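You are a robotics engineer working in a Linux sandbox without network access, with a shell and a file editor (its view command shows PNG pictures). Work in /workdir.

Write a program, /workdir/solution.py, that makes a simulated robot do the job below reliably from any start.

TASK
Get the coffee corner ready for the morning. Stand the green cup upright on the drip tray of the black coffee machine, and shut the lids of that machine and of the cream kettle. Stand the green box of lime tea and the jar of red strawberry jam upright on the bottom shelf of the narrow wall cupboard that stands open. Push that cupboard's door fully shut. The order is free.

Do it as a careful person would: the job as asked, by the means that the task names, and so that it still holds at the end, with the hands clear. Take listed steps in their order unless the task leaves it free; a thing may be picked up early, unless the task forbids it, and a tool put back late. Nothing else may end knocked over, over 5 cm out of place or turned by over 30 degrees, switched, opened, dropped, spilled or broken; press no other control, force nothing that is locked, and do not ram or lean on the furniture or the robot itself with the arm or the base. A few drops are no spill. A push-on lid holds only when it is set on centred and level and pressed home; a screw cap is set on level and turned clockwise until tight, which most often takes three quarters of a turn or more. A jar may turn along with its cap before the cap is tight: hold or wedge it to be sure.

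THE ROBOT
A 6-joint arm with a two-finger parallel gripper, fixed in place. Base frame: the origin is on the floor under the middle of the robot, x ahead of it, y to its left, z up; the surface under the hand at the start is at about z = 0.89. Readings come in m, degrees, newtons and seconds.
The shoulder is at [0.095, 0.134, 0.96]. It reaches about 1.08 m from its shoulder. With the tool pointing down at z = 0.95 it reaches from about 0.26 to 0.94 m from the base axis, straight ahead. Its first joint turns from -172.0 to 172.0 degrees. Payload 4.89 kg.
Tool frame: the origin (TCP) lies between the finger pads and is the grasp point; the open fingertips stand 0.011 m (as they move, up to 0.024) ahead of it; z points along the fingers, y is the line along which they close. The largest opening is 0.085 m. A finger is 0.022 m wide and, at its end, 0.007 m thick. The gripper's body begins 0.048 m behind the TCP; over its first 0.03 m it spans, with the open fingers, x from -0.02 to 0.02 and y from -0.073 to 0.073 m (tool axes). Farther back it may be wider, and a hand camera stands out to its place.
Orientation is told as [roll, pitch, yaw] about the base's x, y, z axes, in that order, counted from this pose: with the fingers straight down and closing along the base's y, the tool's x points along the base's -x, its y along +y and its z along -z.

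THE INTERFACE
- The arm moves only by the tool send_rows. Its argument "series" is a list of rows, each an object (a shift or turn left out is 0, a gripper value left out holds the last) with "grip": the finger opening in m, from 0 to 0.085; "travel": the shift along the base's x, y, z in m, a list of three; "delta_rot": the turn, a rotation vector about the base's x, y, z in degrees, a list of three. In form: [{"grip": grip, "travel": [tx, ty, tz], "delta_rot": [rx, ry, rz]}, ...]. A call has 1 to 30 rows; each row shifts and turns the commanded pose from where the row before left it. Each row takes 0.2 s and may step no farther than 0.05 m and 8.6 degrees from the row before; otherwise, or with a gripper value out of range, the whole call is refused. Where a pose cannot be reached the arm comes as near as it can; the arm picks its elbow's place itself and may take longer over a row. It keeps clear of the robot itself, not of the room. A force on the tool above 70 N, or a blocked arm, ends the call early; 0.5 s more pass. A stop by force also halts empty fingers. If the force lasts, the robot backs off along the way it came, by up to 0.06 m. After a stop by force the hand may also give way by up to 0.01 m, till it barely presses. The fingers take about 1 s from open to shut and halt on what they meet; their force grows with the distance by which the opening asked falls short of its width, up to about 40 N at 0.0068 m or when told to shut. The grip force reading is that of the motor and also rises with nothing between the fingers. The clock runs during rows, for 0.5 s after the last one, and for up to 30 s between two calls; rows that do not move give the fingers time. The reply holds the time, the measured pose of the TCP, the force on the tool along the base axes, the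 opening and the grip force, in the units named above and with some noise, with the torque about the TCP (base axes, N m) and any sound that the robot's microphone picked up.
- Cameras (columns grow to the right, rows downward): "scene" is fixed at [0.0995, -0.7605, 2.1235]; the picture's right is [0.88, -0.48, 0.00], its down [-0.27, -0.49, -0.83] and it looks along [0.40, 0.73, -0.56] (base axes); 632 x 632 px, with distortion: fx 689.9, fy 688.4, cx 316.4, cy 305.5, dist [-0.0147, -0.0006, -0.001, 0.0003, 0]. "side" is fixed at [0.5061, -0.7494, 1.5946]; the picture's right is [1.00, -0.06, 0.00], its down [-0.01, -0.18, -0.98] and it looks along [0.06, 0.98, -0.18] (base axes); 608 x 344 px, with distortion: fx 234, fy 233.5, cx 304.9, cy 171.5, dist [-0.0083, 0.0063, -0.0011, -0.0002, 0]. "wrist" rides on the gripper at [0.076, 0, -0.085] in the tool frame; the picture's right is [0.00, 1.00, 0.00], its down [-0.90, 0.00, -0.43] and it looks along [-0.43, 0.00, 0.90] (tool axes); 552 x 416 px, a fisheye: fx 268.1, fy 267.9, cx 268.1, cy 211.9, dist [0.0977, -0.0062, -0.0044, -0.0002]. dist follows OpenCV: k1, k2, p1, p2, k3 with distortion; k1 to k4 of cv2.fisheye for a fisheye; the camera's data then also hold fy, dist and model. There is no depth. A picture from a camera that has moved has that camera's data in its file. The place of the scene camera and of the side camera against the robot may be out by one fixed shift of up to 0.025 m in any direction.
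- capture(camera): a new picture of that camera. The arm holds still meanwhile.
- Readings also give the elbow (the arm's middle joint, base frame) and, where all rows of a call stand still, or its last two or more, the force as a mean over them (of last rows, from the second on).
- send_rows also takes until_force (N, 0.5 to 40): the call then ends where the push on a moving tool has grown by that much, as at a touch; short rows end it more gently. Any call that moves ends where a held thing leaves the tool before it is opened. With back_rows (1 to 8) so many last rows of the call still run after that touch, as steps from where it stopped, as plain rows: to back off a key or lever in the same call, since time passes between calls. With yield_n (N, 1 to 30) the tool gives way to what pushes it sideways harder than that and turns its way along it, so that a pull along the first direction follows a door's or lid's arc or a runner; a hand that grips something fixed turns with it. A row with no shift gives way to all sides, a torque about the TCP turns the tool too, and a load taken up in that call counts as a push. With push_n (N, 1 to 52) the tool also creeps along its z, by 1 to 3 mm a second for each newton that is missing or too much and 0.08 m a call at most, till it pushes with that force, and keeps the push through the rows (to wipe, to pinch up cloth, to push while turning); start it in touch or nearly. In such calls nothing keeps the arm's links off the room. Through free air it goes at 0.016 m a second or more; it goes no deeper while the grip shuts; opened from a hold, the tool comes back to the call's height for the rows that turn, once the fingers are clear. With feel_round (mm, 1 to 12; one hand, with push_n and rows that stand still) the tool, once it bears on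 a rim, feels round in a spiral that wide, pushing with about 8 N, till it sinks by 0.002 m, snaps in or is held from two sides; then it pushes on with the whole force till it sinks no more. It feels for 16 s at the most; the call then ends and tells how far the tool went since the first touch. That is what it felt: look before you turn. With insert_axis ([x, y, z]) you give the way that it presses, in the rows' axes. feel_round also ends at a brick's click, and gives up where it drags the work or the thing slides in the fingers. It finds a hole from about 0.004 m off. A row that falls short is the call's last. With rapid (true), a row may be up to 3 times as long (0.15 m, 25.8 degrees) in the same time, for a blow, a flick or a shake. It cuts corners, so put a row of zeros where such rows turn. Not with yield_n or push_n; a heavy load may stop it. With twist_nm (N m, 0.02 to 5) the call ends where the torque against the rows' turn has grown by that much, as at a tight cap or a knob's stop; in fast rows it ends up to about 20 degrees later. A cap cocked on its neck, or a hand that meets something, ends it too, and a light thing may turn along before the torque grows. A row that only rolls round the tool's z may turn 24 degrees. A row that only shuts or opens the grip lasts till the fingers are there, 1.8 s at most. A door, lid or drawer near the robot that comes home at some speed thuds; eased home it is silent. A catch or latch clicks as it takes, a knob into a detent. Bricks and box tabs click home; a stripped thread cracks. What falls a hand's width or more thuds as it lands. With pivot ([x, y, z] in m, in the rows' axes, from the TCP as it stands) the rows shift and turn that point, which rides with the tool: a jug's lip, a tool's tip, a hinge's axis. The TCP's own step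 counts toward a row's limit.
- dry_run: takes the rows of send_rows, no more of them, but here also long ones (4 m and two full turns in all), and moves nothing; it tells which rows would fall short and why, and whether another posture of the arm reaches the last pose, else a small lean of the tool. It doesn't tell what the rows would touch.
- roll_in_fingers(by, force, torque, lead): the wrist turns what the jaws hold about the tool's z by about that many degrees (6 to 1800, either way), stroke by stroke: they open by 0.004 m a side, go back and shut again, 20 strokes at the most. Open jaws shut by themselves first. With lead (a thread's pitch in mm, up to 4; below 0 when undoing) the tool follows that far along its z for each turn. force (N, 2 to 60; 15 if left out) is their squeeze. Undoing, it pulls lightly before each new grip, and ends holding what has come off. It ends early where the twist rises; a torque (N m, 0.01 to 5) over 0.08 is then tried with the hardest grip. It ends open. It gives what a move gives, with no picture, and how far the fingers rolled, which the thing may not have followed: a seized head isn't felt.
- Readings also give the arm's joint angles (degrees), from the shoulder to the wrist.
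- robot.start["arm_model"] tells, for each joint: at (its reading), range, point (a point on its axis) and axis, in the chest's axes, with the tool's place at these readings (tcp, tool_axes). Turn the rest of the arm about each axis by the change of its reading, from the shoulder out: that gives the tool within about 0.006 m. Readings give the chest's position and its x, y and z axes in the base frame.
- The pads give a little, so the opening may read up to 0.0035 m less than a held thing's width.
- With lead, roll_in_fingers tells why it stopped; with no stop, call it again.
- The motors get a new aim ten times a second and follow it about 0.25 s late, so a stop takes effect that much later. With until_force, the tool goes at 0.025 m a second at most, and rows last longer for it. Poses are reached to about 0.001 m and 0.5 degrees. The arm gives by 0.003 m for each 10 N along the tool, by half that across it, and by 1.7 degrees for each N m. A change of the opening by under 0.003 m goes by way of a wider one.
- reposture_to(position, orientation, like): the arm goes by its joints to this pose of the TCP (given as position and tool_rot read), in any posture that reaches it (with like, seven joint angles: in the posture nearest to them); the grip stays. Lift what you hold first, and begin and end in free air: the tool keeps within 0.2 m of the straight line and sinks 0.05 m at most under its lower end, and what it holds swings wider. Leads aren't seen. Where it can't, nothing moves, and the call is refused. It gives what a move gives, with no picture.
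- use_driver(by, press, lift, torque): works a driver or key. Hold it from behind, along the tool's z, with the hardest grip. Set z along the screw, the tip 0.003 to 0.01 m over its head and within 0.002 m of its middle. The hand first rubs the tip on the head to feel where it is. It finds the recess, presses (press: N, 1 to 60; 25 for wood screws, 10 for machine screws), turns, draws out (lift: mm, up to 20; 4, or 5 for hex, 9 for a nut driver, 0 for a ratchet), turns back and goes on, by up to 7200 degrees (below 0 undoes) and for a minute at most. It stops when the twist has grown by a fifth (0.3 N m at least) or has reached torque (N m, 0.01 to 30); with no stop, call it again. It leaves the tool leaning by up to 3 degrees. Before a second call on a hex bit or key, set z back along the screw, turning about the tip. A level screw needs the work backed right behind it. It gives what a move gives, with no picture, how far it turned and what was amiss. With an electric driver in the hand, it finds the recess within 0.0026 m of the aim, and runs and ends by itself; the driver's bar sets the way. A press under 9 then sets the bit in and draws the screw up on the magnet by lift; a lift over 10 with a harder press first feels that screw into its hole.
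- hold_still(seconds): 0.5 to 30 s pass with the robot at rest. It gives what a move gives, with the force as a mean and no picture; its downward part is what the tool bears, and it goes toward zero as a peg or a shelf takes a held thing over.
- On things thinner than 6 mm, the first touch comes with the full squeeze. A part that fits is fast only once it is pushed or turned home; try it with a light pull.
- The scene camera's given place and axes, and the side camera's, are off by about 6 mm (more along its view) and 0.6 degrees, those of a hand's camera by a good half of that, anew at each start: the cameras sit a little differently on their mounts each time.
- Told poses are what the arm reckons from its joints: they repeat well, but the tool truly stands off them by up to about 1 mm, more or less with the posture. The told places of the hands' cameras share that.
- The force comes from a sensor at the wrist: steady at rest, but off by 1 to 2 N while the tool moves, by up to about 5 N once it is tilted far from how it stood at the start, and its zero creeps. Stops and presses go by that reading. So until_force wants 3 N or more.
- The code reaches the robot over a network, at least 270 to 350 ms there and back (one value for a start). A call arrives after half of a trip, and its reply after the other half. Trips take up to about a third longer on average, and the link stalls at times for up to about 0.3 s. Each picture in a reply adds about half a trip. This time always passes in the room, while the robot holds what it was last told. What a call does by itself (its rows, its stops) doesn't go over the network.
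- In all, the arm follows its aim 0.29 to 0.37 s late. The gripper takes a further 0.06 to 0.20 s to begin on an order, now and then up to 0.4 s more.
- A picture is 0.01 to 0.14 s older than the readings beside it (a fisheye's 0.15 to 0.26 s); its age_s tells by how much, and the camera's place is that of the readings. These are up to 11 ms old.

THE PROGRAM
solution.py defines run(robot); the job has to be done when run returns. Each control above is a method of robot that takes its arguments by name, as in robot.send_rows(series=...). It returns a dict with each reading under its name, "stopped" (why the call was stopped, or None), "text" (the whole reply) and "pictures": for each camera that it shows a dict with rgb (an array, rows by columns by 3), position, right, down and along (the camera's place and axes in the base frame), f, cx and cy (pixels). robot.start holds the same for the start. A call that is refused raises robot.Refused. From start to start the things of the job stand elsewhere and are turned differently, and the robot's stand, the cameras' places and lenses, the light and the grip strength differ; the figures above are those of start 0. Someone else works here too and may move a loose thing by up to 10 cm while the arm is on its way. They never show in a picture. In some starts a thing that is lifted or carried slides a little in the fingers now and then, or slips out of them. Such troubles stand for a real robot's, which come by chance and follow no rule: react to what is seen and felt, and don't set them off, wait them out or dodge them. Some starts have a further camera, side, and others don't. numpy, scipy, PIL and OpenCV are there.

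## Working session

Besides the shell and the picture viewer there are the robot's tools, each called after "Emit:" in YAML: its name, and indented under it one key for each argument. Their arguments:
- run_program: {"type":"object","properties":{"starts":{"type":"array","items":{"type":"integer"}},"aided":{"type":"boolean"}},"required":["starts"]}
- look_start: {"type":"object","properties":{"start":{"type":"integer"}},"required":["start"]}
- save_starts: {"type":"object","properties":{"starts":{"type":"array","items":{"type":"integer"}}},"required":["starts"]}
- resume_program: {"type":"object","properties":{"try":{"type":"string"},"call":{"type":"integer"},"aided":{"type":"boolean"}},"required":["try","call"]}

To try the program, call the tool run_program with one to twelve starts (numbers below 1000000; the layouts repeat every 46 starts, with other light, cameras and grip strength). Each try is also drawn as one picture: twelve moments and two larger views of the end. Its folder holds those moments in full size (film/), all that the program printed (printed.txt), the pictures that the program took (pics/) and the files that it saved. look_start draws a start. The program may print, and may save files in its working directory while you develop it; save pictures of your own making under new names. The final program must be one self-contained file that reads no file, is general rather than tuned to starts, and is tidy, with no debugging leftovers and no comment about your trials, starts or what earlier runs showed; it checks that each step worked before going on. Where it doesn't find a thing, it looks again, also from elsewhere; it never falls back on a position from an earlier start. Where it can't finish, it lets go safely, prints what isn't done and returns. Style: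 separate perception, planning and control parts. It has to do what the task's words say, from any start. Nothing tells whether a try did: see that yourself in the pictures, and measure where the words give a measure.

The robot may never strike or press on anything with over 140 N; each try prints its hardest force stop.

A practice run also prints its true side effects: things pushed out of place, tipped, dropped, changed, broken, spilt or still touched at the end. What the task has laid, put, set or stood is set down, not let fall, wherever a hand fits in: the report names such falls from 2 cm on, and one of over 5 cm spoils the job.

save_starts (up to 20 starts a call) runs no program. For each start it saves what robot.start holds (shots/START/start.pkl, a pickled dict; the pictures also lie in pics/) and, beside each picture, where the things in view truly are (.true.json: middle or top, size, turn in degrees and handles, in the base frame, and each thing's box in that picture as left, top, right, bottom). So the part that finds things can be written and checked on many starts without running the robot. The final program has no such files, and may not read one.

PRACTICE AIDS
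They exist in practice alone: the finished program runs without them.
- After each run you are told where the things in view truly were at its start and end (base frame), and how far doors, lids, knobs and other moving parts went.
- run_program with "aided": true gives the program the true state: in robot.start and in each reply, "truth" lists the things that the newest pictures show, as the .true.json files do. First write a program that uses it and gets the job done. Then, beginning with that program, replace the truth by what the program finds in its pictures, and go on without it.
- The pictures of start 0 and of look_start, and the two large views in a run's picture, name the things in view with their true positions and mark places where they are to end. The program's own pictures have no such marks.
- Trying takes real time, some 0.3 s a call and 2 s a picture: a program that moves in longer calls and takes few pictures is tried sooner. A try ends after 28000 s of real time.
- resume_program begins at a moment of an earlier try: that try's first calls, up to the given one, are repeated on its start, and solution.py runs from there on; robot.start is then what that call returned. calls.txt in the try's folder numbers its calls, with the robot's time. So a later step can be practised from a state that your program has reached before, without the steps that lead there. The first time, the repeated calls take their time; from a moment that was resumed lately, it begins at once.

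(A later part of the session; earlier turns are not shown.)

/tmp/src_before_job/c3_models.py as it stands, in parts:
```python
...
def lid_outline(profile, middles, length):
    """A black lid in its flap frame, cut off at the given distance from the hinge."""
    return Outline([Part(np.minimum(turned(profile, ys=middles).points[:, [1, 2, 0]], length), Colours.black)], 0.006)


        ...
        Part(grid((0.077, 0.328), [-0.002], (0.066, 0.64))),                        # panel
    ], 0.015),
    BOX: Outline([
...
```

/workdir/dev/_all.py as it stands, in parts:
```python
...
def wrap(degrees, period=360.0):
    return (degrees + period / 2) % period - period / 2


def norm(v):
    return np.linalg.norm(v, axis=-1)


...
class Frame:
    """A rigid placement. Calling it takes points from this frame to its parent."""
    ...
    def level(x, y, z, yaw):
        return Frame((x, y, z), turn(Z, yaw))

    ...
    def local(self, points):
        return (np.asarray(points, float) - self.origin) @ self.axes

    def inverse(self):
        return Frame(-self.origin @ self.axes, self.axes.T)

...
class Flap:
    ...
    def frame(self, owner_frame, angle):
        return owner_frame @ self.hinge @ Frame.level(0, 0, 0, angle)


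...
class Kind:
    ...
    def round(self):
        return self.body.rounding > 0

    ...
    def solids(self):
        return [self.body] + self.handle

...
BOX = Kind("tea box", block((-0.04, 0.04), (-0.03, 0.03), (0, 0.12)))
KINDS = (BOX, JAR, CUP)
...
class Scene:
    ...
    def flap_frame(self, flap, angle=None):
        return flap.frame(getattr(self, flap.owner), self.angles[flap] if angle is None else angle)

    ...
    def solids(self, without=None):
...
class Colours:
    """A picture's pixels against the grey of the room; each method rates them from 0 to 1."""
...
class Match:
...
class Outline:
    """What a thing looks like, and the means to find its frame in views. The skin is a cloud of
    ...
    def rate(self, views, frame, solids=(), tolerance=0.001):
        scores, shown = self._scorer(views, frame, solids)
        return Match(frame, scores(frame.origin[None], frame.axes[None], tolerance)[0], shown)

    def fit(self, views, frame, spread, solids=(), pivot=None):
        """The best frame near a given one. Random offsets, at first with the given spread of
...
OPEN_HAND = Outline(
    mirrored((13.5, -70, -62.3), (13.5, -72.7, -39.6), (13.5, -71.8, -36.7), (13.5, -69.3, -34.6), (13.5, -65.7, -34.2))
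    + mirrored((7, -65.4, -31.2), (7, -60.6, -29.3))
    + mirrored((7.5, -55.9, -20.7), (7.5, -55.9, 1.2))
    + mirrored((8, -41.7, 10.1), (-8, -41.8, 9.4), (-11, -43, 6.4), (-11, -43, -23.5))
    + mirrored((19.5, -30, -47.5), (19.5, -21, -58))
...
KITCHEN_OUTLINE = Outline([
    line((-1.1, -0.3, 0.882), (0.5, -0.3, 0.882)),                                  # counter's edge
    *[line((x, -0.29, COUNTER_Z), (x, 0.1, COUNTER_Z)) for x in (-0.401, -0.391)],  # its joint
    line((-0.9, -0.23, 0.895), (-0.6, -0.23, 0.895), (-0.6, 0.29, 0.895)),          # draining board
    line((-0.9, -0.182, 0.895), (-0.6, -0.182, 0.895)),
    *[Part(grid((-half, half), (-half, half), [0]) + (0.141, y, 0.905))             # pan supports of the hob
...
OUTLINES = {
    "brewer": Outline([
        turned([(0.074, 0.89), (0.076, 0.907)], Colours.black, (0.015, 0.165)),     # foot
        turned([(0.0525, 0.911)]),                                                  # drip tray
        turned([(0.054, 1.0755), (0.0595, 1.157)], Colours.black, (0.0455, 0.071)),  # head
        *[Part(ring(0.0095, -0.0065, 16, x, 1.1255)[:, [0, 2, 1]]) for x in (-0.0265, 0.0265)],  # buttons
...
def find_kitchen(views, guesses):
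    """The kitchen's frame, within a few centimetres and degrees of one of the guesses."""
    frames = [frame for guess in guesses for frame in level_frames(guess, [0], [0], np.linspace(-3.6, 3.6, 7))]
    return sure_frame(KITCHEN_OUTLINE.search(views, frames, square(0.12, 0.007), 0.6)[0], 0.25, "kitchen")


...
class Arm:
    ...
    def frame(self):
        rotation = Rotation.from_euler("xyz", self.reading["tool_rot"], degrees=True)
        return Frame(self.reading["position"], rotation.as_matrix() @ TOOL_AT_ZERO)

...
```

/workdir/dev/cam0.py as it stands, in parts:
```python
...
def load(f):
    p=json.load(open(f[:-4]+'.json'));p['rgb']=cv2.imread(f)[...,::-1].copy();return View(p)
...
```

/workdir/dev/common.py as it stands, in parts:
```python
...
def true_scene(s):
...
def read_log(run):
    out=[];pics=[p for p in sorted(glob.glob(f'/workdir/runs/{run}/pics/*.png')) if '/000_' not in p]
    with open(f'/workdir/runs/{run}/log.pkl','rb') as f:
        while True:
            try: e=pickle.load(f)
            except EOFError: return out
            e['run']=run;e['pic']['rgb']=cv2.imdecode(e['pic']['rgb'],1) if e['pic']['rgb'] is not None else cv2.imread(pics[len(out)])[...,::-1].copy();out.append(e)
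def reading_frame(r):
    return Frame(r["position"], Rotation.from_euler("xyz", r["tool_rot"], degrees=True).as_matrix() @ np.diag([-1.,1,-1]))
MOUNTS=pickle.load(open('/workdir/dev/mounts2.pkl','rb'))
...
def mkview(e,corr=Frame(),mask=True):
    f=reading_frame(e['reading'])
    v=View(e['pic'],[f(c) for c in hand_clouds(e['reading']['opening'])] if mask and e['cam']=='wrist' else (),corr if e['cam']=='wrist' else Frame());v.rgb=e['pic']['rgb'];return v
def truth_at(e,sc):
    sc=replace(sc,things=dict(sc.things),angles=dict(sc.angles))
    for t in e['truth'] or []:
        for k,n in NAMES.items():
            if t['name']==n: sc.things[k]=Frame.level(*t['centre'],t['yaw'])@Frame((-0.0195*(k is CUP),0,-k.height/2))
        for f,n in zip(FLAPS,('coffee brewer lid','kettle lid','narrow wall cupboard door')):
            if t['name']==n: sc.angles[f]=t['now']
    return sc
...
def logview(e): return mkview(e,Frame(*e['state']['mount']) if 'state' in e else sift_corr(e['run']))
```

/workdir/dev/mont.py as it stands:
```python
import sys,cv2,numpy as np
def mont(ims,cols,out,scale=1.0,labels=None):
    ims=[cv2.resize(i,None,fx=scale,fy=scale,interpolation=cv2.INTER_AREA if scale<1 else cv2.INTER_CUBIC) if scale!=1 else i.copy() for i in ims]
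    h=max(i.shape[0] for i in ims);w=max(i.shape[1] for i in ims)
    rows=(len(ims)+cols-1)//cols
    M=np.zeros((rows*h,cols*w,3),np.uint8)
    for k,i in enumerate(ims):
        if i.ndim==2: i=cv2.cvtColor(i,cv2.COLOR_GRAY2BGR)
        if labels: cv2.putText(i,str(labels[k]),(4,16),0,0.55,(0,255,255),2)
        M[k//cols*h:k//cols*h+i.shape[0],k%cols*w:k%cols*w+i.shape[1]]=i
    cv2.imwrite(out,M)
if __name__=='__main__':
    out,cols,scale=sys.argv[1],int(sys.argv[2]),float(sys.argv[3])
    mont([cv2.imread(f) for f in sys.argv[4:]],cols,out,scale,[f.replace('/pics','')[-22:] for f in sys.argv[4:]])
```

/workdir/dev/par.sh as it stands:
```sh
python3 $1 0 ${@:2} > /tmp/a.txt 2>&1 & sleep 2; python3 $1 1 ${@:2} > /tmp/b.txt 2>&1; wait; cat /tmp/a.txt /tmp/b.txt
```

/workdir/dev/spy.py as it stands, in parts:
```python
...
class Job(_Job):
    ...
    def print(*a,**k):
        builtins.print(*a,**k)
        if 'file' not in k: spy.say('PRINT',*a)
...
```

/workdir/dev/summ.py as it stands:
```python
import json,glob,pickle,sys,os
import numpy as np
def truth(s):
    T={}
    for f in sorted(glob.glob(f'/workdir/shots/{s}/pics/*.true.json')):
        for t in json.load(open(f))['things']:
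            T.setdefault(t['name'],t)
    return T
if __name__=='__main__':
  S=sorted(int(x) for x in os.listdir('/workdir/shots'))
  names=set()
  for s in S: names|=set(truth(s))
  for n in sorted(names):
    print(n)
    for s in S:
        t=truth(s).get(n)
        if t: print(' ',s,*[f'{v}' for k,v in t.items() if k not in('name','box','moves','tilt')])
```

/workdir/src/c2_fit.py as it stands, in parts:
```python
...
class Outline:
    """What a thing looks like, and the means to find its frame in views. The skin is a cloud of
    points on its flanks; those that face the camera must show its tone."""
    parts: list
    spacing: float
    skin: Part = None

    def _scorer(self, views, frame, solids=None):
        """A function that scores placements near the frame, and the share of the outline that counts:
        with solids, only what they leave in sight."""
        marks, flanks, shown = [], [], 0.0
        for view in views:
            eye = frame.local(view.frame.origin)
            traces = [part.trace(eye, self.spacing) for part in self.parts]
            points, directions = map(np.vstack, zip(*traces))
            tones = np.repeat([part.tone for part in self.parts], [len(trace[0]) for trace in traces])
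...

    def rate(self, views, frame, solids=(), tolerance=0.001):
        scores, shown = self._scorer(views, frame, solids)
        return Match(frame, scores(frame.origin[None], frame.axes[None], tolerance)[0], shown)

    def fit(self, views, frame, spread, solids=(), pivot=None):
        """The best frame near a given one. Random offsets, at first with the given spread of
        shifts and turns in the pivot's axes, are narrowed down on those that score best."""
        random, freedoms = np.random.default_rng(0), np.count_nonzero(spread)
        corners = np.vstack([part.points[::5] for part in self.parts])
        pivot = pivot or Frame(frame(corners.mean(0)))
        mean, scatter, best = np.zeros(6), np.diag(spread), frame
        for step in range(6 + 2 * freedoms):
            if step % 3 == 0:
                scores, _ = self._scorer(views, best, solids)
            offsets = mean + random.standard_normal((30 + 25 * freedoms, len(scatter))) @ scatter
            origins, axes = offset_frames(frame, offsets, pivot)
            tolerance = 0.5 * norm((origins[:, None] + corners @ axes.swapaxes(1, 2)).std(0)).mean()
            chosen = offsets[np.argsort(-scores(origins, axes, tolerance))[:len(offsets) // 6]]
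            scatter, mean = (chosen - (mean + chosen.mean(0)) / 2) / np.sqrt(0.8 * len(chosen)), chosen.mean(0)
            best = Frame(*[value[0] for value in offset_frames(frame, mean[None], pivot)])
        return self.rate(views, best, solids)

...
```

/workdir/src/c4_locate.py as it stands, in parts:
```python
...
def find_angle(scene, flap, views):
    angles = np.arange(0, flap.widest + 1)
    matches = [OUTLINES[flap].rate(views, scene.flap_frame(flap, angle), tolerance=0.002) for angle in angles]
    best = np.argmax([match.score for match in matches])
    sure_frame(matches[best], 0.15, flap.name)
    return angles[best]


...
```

View /tmp/m.png

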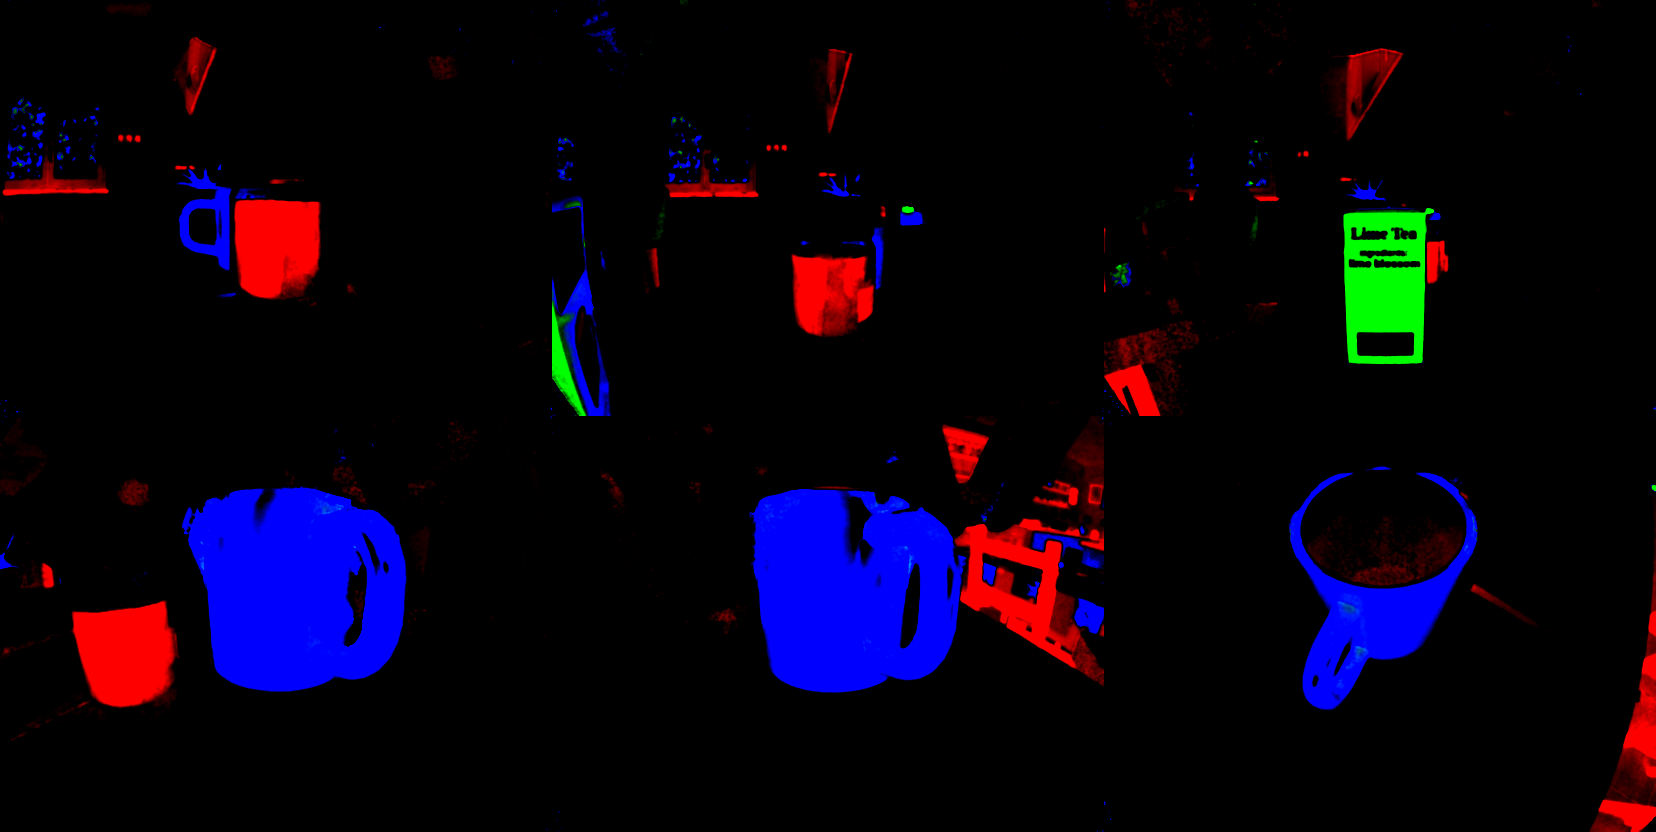

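```bash
cd /workdir; cat > dev/t1.py <<'EOF'
from common import *
for run in ('007_start0','007_start19'):
  L=read_log(run);sc=true_scene(int(run[9:]));R=None
  for e in L:
    sc=truth_at(e,sc)
    if e['cam']!='wrist':continue
    T=reading_frame(e['reading']);C=T.inverse()@mkview(e).frame
    R=R or C
    if 'approach' not in e['tag'] or 85<e['n']<115: continue
    v=logview(e);k=min(KINDS,key=lambda k:abs(T.local(sc.things[k].origin)[1])+.2*norm(T.local(sc.things[k].origin)));f=sc.things[k];o=OUTLINES[k]
    m=o.fit([v],f,(0.003,0.003,0.003,0,0,0))
    print(e['n'],k.name,'age',e['pic'].get('age_s'),'cam moved',((T(C.origin)-T(R.origin))*1000).round(1),Rotation.from_matrix(R.axes.T@C.axes).as_rotvec(degrees=True).round(2),'dist %.3f'%norm(T.local(f((0,0,k.height-.03)))),'true %.2f fit %.2f'%(o.rate([v],f).score,m.score),((m.frame.origin-f.origin)*1000).round(1))
EOF
python3 dev/t1.py; sed -n '/#74 /,/#78 /p' runs/007_start0/calls.log | cut -c1-160
```

```text
41 jam jar age 0.207 cam moved [-1.3  0.5 -0.9] [ 0.08 -0.01  0.09] dist 0.177 true 0.30 fit 0.32 [ 0.5  0.6 -0.7]
43 jam jar age 0.198 cam moved [-1.4  0.4 -1.3] [ 0.01 -0.03  0.05] dist 0.149 true 0.29 fit 0.30 [ 2.8  0.8 -1.2]
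49 jam jar age 0.214 cam moved [ 1.1 -0.7 -1.2] [ 0.05 -0.01 -0.  ] dist 0.178 true 0.25 fit 0.32 [-3.5  9.3 -5.2]
51 jam jar age 0.22 cam moved [ 1.3 -0.4 -1. ] [0.07 0.06 0.01] dist 0.124 true 0.22 fit 0.34 [ -6.9  23.7 -16.3]
53 jam jar age 0.2 cam moved [ 1.4 -0.1 -0.9] [ 0.09  0.05 -0.01] dist 0.081 true 0.57 fit 0.64 [-2.2  5.2 -0.5]
55 jam jar age 0.214 cam moved [ 1.6 -0.4 -1.3] [0.05 0.04 0.02] dist 0.038 true 0.43 fit 0.50 [ 1.1  1.4 -0.7]
75 jam jar age 0.21 cam moved [ 1.7 -0.1 -0.8] [ 0.1  -0.02 -0.04] dist 0.178 true 0.17 fit 0.31 [-1.3  6.6 -3.4]
77 jam jar age 0.223 cam moved [ 1.7 -0.2 -1. ] [ 0.11 -0.03  0.  ] dist 0.122 true 0.14 fit 0.27 [-1.3  7.  -2.4]
82 jam jar age 0.207 cam moved [ 1.5  0.2 -1. ] [ 0.07 -0.03 -0.04] dist 0.178 true 0.17 fit 0.32 [-1.6  6.6 -3.3]
84 jam jar age 0.198 cam moved [ 1.9  0.4 -1. ] [0.08 0.06 0.  ] dist 0.121 true 0.13 fit 0.27 [-1.2  7.2 -2.4]
116 tea box age 0.207 cam moved [-0.1  0.1  0. ] [0.04 0.03 0.02] dist 0.046 true 0.74 fit 0.77 [ 0.4  0.  -1.1]
134 tea box age 0.199 cam moved [ 1.5 -0.1 -0.8] [ 0.09  0.06 -0.01] dist 0.181 true 0.50 fit 0.68 [-1.4  4.  -2.5]
137 tea box age 0.21 cam moved [ 1.3 -0.4 -1.4] [ 0.03 -0.09 -0.04] dist 0.128 true 0.37 fit 0.59 [-1.2  3.3 -2.1]
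142 tea box age 0.226 cam moved [ 1.4 -0.4 -1.4] [ 0.04 -0.06 -0.01] dist 0.181 true 0.48 fit 0.67 [-1.1  3.7 -2.4]
144 tea box age 0.211 cam moved [ 1.4 -0.5 -1. ] [ 0.06  0.01 -0.01] dist 0.126 true 0.39 fit 0.57 [-1.2  3.1 -1.8]
146 tea box age 0.205 cam moved [ 1.6 -0.4 -1. ] [ 0.1   0.05 -0.01] dist 0.088 true 0.49 fit 0.59 [-0.1  1.9 -0.7]
148 tea box age 0.217 cam moved [ 1.2 -0.9 -1. ] [ 0.1  -0.05 -0.03] dist 0.052 true 0.43 fit 0.64 [ 0.3  2.6 -0.6]
168 cup age 0.194 cam moved [-1.1 -0.  -0.7] [ 0.03 -0.08  0.04] dist 0.131 true 0.49 fit 0.55 [-2.6 -1.6  0.8]
170 cup age 0.203 cam moved [-1.  -0.2 -0.8] [0.05 0.04 0.05] dist 0.084 true 0.47 fit 0.50 [-0.8 -0.7 -0.3]
172 cup age 0.211 cam moved [-1.1 -0.2 -1. ] [0.06 0.04 0.04] dist 0.050 true 0.50 fit 0.60 [ 1.4  0.  -1.6]
203 cup age 0.215 cam moved [-0.1  0.4  0.1] [0.05 0.03 0.03] dist 0.208 true 0.54 fit 0.58 [-1.3  0.3  1.8]
205 cup age 0.212 cam moved [-0.4  0.1 -0.2] [0.06 0.03 0.02] dist 0.138 true 0.49 fit 0.57 [-1.5  0.4  0.9]
207 cup age 0.194 cam moved [-0.2  0.2 -0.1] [0.06 0.04 0.04] dist 0.083 true 0.61 fit 0.66 [-1.4  0.4  0.7]
209 cup age 0.201 cam moved [-0.1  0.3  0.1] [ 0.06 -0.01 -0.01] dist 0.048 true 0.55 fit 0.63 [-1.2  0.8  0. ]
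234 cup age 0.205 cam moved [-1.2 -0.4 -0.8] [0.11 0.06 0.06] dist 0.188 true 0.53 fit 0.58 [-0.7  0.7  1. ]
236 cup age 0.214 cam moved [-1.  -0.4 -0.7] [0.1  0.06 0.04] dist 0.129 true 0.54 fit 0.58 [-0.1  0.5  0.4]
238 cup age 0.199 cam moved [-0.9 -0.4 -1.2] [-0.01  0.03  0.05] dist 0.083 true 0.57 fit 0.60 [ 0.5  0.8 -0.3]
240 cup age 0.226 cam moved [-1.1 -0.1 -1. ] [0.05 0.   0.04] dist 0.048 true 0.46 fit 0.53 [ 1.1  1.  -0.6]
42 tea box age 0.239 cam moved [-1.4 -1.6 -1. ] [-0.02 -0.07 -0.04] dist 0.181 true 0.54 fit 0.65 [ 1.1  0.3 -1.2]
44 tea box age 0.231 cam moved [-1.3 -1.2 -0.7] [-0.04 -0.05 -0.08] dist 0.128 true 0.53 fit 0.62 [ 0.8  0.5 -0.9]
46 tea box age 0.22 cam moved [-1.1 -1.6 -0.4] [-0.05 -0.04 -0.06] dist 0.090 true 0.49 fit 0.52 [ 0.6 -0.1 -0.3]
48 tea box age 0.24 cam moved [-1.2 -1.5 -0.6] [-0.06 -0.06 -0.06] dist 0.057 true 0.57 fit 0.67 [ 1.   0.1 -0.5]
67 jam jar age 0.22 cam moved [-1.2 -1.6 -0.8] [-0.04 -0.07 -0.07] dist 0.179 true 0.26 fit 0.29 [ 2.2  2.9 -1.7]
69 jam jar age 0.23 cam moved [-0.9 -1.5 -0.8] [-0.04 -0.06 -0.07] dist 0.122 true 0.32 fit 0.34 [ 1.9  3.2 -1.6]
71 jam jar age 0.241 cam moved [-1.2 -1.7 -0.7] [-0.04 -0.05 -0.06] dist 0.079 true 0.56 fit 0.60 [ 1.   2.2 -0.7]
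73 jam jar age 0.223 cam moved [-0.9 -1.8 -0.9] [-0.08 -0.07 -0.09] dist 0.044 true 0.51 fit 0.52 [ 0.5  1.3 -0.1]
  #74 232.5 pick_up>approach>go 17r K=[-0.247 -0.101  1.083] h175 p27 F=[4.4, 1.8, 0.9] o=0.0853 g=0.0  
  #75 capture wrist pick_up>approach
   NOTICE box [-0.228 -0.233  0.89 ] y-143 e1/0d | jar [-0.368 -0.087  0.89 ] y-65 e3 | cup [-0.48  -0.049  0.89 ] y-95 e2/3d 1.6s
  #76 237.0 pick_up>approach>go 7r K=[-0.274 -0.096  1.03 ] h175 p27 F=[5.0, 1.7, 1.1] o=0.0853 g=0.1  
  #77 capture wrist pick_up>approach
   NOTICE box [-0.228 -0.233  0.89 ] y-143 e1/0d | jar? [-0.368 -0.087  0.89 ] y-65 e3 | cup [-0.48  -0.049  0.89 ] y-95 e2/3d 2.1s
PRINT Could not pick up the jam jar: things are not where they were.
  #78 244.9 retreat 12r K=[-0.274 -0.096  1.13 ] h175 p27 F=[5.0, 1.9, 0.5] o=0.0853 g=0.1  
```

```bash
cd /workdir; cat > dev/t1.py <<'EOF'
from common import *
def combined(sc):
    K=sc.kitchen;parts=list(KITCHEN_OUTLINE.parts)
    for n in('brewer','kettle'):
        parts+=[replace(p,points=(K.inverse()@getattr(sc,n))(p.points)) for p in OUTLINES[n].parts]
    return Outline(parts,0.015)
for run in list(MOUNTS)[int(sys.argv[1])::2]+[['007_start0'],['007_start19']][int(sys.argv[1])]:
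    L=[e for e in read_log(run) if e['cam']=='wrist' and (e['tag'][:6]=='survey' and 'bear' not in e['tag'])];sc=true_scene(int(run[9:]))
    best=Match(Frame(),0.4,1)
    for e in L:
        v=mkview(e,mask=False);T=reading_frame(e['reading'])
        m=OPEN_HAND.fit([v],T,(0.003,0.003,0.006,0,0,0),pivot=v.frame)
        if m.score>best.score: best=replace(m,frame=v.frame.inverse()@T@m.frame.inverse()@v.frame)
    V=[mkview(e,best.frame) for e in L];K=find_kitchen(V,[sc.kitchen]);tot=np.zeros(3);out=[]
    ref=np.degrees(MOUNTS[run][3:6]) if run in MOUNTS else np.zeros(3)
    out.append(f'{(sc.kitchen.local(K.origin)[:2]*1000).round(1)}');t=time.time()
    for it in range(4):
        P=Frame((0,0.03,0.08))
        rs=[Rotation.from_matrix((v.frame.inverse()@K@KITCHEN_OUTLINE.fit([v],K,(0,0,0,.4,.4,.4),pivot=v.frame@P).frame.inverse()@v.frame).axes).as_rotvec(degrees=True) for v in V]
        r=np.median(rs,0);tot+=r
        for v in V: v.frame=v.frame@P@Frame(axes=Rotation.from_rotvec(r,degrees=True).as_matrix())@P.inverse()
        K=KITCHEN_OUTLINE.fit(V,K,(.003,.003,0,0,0,.3)).frame
        out.append(f'{(tot-ref).round(2)}')
    print(run,ref.round(2),*out,(sc.kitchen.local(K.origin)[:2]*1000).round(1),round(time.time()-t,1),flush=True)
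EOF
bash dev/par.sh dev/t1.py
```

```text
006_start10 [0.2  0.01 0.27] [ 0.4 -3. ] [ 0.13 -0.26  0.1 ] [ 0.09 -0.16  0.06] [ 0.08 -0.09  0.06] [ 0.07 -0.03  0.06] [-1.  -0.2] 1.9
006_start15 [ 0.36  0.1  -0.28] [-0.   1.7] [-0.12  0.12  0.08] [-0.03  0.16  0.06] [-0.01  0.17  0.03] [-0.    0.18  0.02] [-0.8  1.4] 2.2
006_start19 [-0.08  0.39 -0.19] [ 1.9 -1.1] [ 0.48 -0.54  0.48] [ 0.56 -0.66  0.28] [ 0.77 -0.58  0.19] [ 0.9  -0.54  0.17] [ 2.8 -6.4] 1.9
006_start23 [-0.15 -0.14  0.07] [-1.   0.8] [0.69 0.09 0.27] [ 0.88 -0.07  0.3 ] [ 0.98 -0.21  0.25] [ 1.05 -0.33  0.23] [ 1.8 -5.9] 2.2
006_start4 [0.36 0.25 0.02] [ 1.8 -3. ] [-0.02 -0.25  0.08] [-0.05 -0.11  0.02] [-0.05 -0.01  0.03] [-0.06  0.07  0.03] [-0.7  1.3] 1.9
006_start7 [0.01 0.21 0.18] [ 1.5 -2.6] [ 0.47 -0.64  0.71] [ 0.41 -0.91  0.62] [ 0.36 -0.97  0.58] [ 0.35 -1.01  0.6 ] [ 7.8 -7.4] 2.6
007_start0 [0. 0. 0.] [0.9 0.3] [ 0.08 -0.02  0.05] [ 0.1  -0.03  0.05] [ 0.1  -0.05  0.06] [ 0.1  -0.08  0.07] [ 1.4 -0.3] 3.3
006_start13 [ 0.22 -0.04  0.26] [ 1.  -2.5] [ 0.23 -0.33  0.27] [ 0.22 -0.45  0.35] [ 0.23 -0.52  0.38] [ 0.23 -0.57  0.4 ] [ 2.6 -4.8] 2.0
006_start18 [-0.61  0.08  0.08] [ 0.1 -3.4] [ 0.21 -0.42  0.32] [ 0.2  -0.42  0.31] [ 0.21 -0.41  0.31] [ 0.2  -0.41  0.31] [ 1.  -3.1] 2.0
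006_start22 [ 0.13 -0.03 -0.07] [-0.6  1.7] [-0.07  0.06  0.08] [-0.07  0.08  0.09] [-0.07  0.08  0.1 ] [-0.06  0.09  0.11] [-1.2  1.9] 2.0
006_start30 [-0.06  0.1   0.15] [1.2 0.4] [-0.   -0.1  -0.08] [-0.01 -0.07 -0.06] [-0.01 -0.03 -0.05] [-0.02  0.01 -0.04] [-0.   0.9] 1.9
006_start5 [ 0.21 -0.28 -0.29] [-3.   1.7] [0.04 0.43 0.07] [-0.06  0.4   0.02] [-0.07  0.38  0.01] [-0.07  0.35  0.01] [-2.5  2.4] 2.3
006_start8 [-0.37  0.18 -0.04] [ 2.8 -1.7] [ 0.12 -0.19  0.04] [ 0.1  -0.15  0.09] [ 0.1  -0.07  0.1 ] [ 0.09 -0.01  0.11] [ 1.2 -0.9] 1.9
007_start19 [0. 0. 0.] [ 2.6 -1.4] [ 0.02  0.02 -0.  ] [ 0.04  0.05 -0.02] [ 0.05  0.08 -0.03] [ 0.05  0.09 -0.05] [ 2.  -1.1] 3.4
```

```bash
cd /workdir; python3 - <<'EOF'
p='/workdir/src/c2_fit.py';s=open(p).read()
s=s.replace('''    skin: Part = None
''','''    skin: Part = None
    tolerance: float = 0.001
''')
s=s.replace('''    def rate(self, views, frame, solids=(), tolerance=0.001):
        scores, shown = self._scorer(views, frame, solids)
        return Match(frame, scores(frame.origin[None], frame.axes[None], tolerance)[0], shown)

    def fit(self, views, frame, spread, solids=(), pivot=None):
        """The best frame near a given one. Random offsets, at first with the given spread of
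        shifts and turns in the pivot's axes, are narrowed down on those that score best."""
''','''    def rate(self, views, frame, solids=()):
        scores, shown = self._scorer(views, frame, solids)
        return Match(frame, scores(frame.origin[None], frame.axes[None], self.tolerance)[0], shown)

    def fit(self, views, frame, spread, solids=(), pivot=None, pull=0.0):
        """The best frame near a given one. Random offsets, at first with the given spread of
        shifts and turns in the pivot's axes, are narrowed down on those that score best.
        The pull is the score that an offset as large as the spread has to gain."""
''')
s=s.replace("""            chosen = offsets[np.argsort(-scores(origins, axes, tolerance))[:len(offsets) // 6]]
""","""            costs = pull * norm(offsets / np.maximum(spread, 1e-9)) ** 2 - scores(origins, axes, tolerance)
            chosen = offsets[np.argsort(costs)[:len(offsets) // 6]]
""")
open(p,'w').write(s)
p='/workdir/src/c3_models.py';s=open(p).read()
s=s.replace("length), Colours.black)], 0.006)","length), Colours.black)], 0.006,\n                   tolerance=0.002)").replace("    ], 0.015),","    ], 0.015, tolerance=0.002),")
open(p,'w').write(s)
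p='/workdir/src/c4_locate.py';s=open(p).read()
s=s.replace("scene.flap_frame(flap, angle), tolerance=0.002)","scene.flap_frame(flap, angle))")
open(p,'w').write(s)
EOF
cat > dev/t_refit.py <<'EOF'
from common import *
# refit from a noisy truth (should confirm), and from a displaced place (should refute)
rng=np.random.default_rng(1);R=[]
VAR=[(0.001,0,0),(0.001,0.002,0.01),(0.002,0.002,0.01),(0.002,0.002,0.02),(0.003,0.0015,0.01)]
for run in (list(MOUNTS)[:8]+['007_start0','007_start19'])[int(sys.argv[1])::2]:
    sc=true_scene(int(run[9:]));seen=set()
    for e in read_log(run):
        if e['cam']!='wrist':continue
        sc=truth_at(e,sc);key=tuple(np.round(e['reading']['position'],2))
        if key in seen or not(e['tag'].split()[0] in('survey1','pre','placed','end1') or e['tag'].endswith(('approach','inspect','set_down'))): continue
        seen.add(key);v=logview(e)
        for i,k in enumerate(KINDS):
            f=sc.things[k];so=sc.solids(without=k);o=OUTLINES[k];sh=o.rate([v],f,so).shown
            if sh<0.6: continue
            a=Frame((*rng.normal(0,.002,2),0))@f@Frame.level(0,0,0,rng.normal(0,1.5));ang=rng.uniform(0,6.3);b=Frame(rng.uniform(.03,.09)*np.array([np.cos(ang),np.sin(ang),0]))@f
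            row=[i,sh,norm(v.frame.origin-f.origin)]
            for tol,sz,pull in VAR:
                o.tolerance=tol;sp=(.005,.005,sz,0,0,4*(k is BOX))
                m=o.fit([v],a,sp,so,pull=pull);n=o.fit([v],b,sp,so,pull=pull)
                row+=[norm((m.frame.origin-f.origin)[:2])*1000,abs(wrap(m.frame.yaw-f.yaw)),m.merit,n.merit if norm(n.frame.origin-f.origin)>.015 else 0]
            R.append(row)
np.save(f'/tmp/r{sys.argv[1]}.npy',R)
EOF
time bash dev/par.sh dev/t_refit.py; python3 - <<'EOF'
import numpy as np
np.set_printoptions(precision=2,suppress=True,linewidth=200)
R=np.vstack([np.load(f'/tmp/r{i}.npy') for i in (0,1)])
for i,n in enumerate(('box','jar','cup')):
    r=R[R[:,0]==i];print(n,len(r))
    for j in range(3,R.shape[1],4): print('  err',np.percentile(r[:,j],(50,90,100)),'yaw',np.percentile(r[:,j+1],(50,90,100)),'true',np.percentile(r[:,j+2],(0,3,10,50)),'false',np.percentile(r[:,j+3],(50,90,97,100)))
EOF
```

```text
box 49
  err [ 3.42  6.57 16.45] yaw [ 3.19  9.8  11.71] true [0.07 0.21 0.33 0.57] false [0.03 0.26 0.32 0.35]
  err [2.66 4.69 8.91] yaw [0.85 6.19 9.2 ] true [0.06 0.22 0.33 0.58] false [0.05 0.31 0.36 0.38]
  err [2.66 4.69 8.91] yaw [0.85 6.19 9.2 ] true [0.06 0.22 0.33 0.6 ] false [0.04 0.29 0.43 0.44]
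  err [2.05 3.96 6.96] yaw [0.81 4.67 5.81] true [0.06 0.22 0.32 0.58] false [0.02 0.26 0.41 0.43]
  err [2.62 4.68 8.55] yaw [0.91 6.2  9.19] true [0.06 0.21 0.32 0.59] false [0.04 0.29 0.52 0.53]
jar 59
  err [ 2.08  5.28 16.9 ] yaw [1.05 1.98 2.72] true [0.06 0.2  0.25 0.43] false [0.   0.13 0.24 0.47]
  err [1.75 4.24 7.09] yaw [1.05 1.98 2.72] true [0.07 0.2  0.26 0.44] false [0.03 0.22 0.39 0.42]
  err [1.75 4.24 7.09] yaw [1.05 1.98 2.72] true [0.1  0.21 0.31 0.52] false [0.04 0.28 0.5  0.52]
  err [1.67 3.25 6.43] yaw [1.05 1.98 2.72] true [0.1  0.21 0.31 0.52] false [0.03 0.22 0.38 0.51]
  err [1.76 3.96 7.96] yaw [1.05 1.98 2.72] true [0.15 0.25 0.33 0.57] false [0.05 0.3  0.5  0.58]
cup 57
  err [ 1.72  6.62 15.06] yaw [0.58 1.76 2.98] true [0.13 0.26 0.34 0.54] false [0.03 0.32 0.39 0.46]
  err [1.67 4.98 8.86] yaw [0.58 1.76 2.98] true [0.13 0.25 0.35 0.55] false [0.08 0.32 0.38 0.47]
  err [1.67 4.98 8.86] yaw [0.58 1.76 2.98] true [0.13 0.25 0.37 0.59] false [0.1  0.36 0.41 0.47]
  err [1.6  4.31 6.64] yaw [0.58 1.76 2.98] true [0.13 0.25 0.37 0.58] false [0.09 0.35 0.4  0.46]
  err [1.68 4.96 8.73] yaw [0.58 1.76 2.98] true [0.13 0.26 0.34 0.59] false [0.13 0.43 0.48 0.51]
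real	2m55.561s
user	4m39.902s
sys	0m0.684s
```

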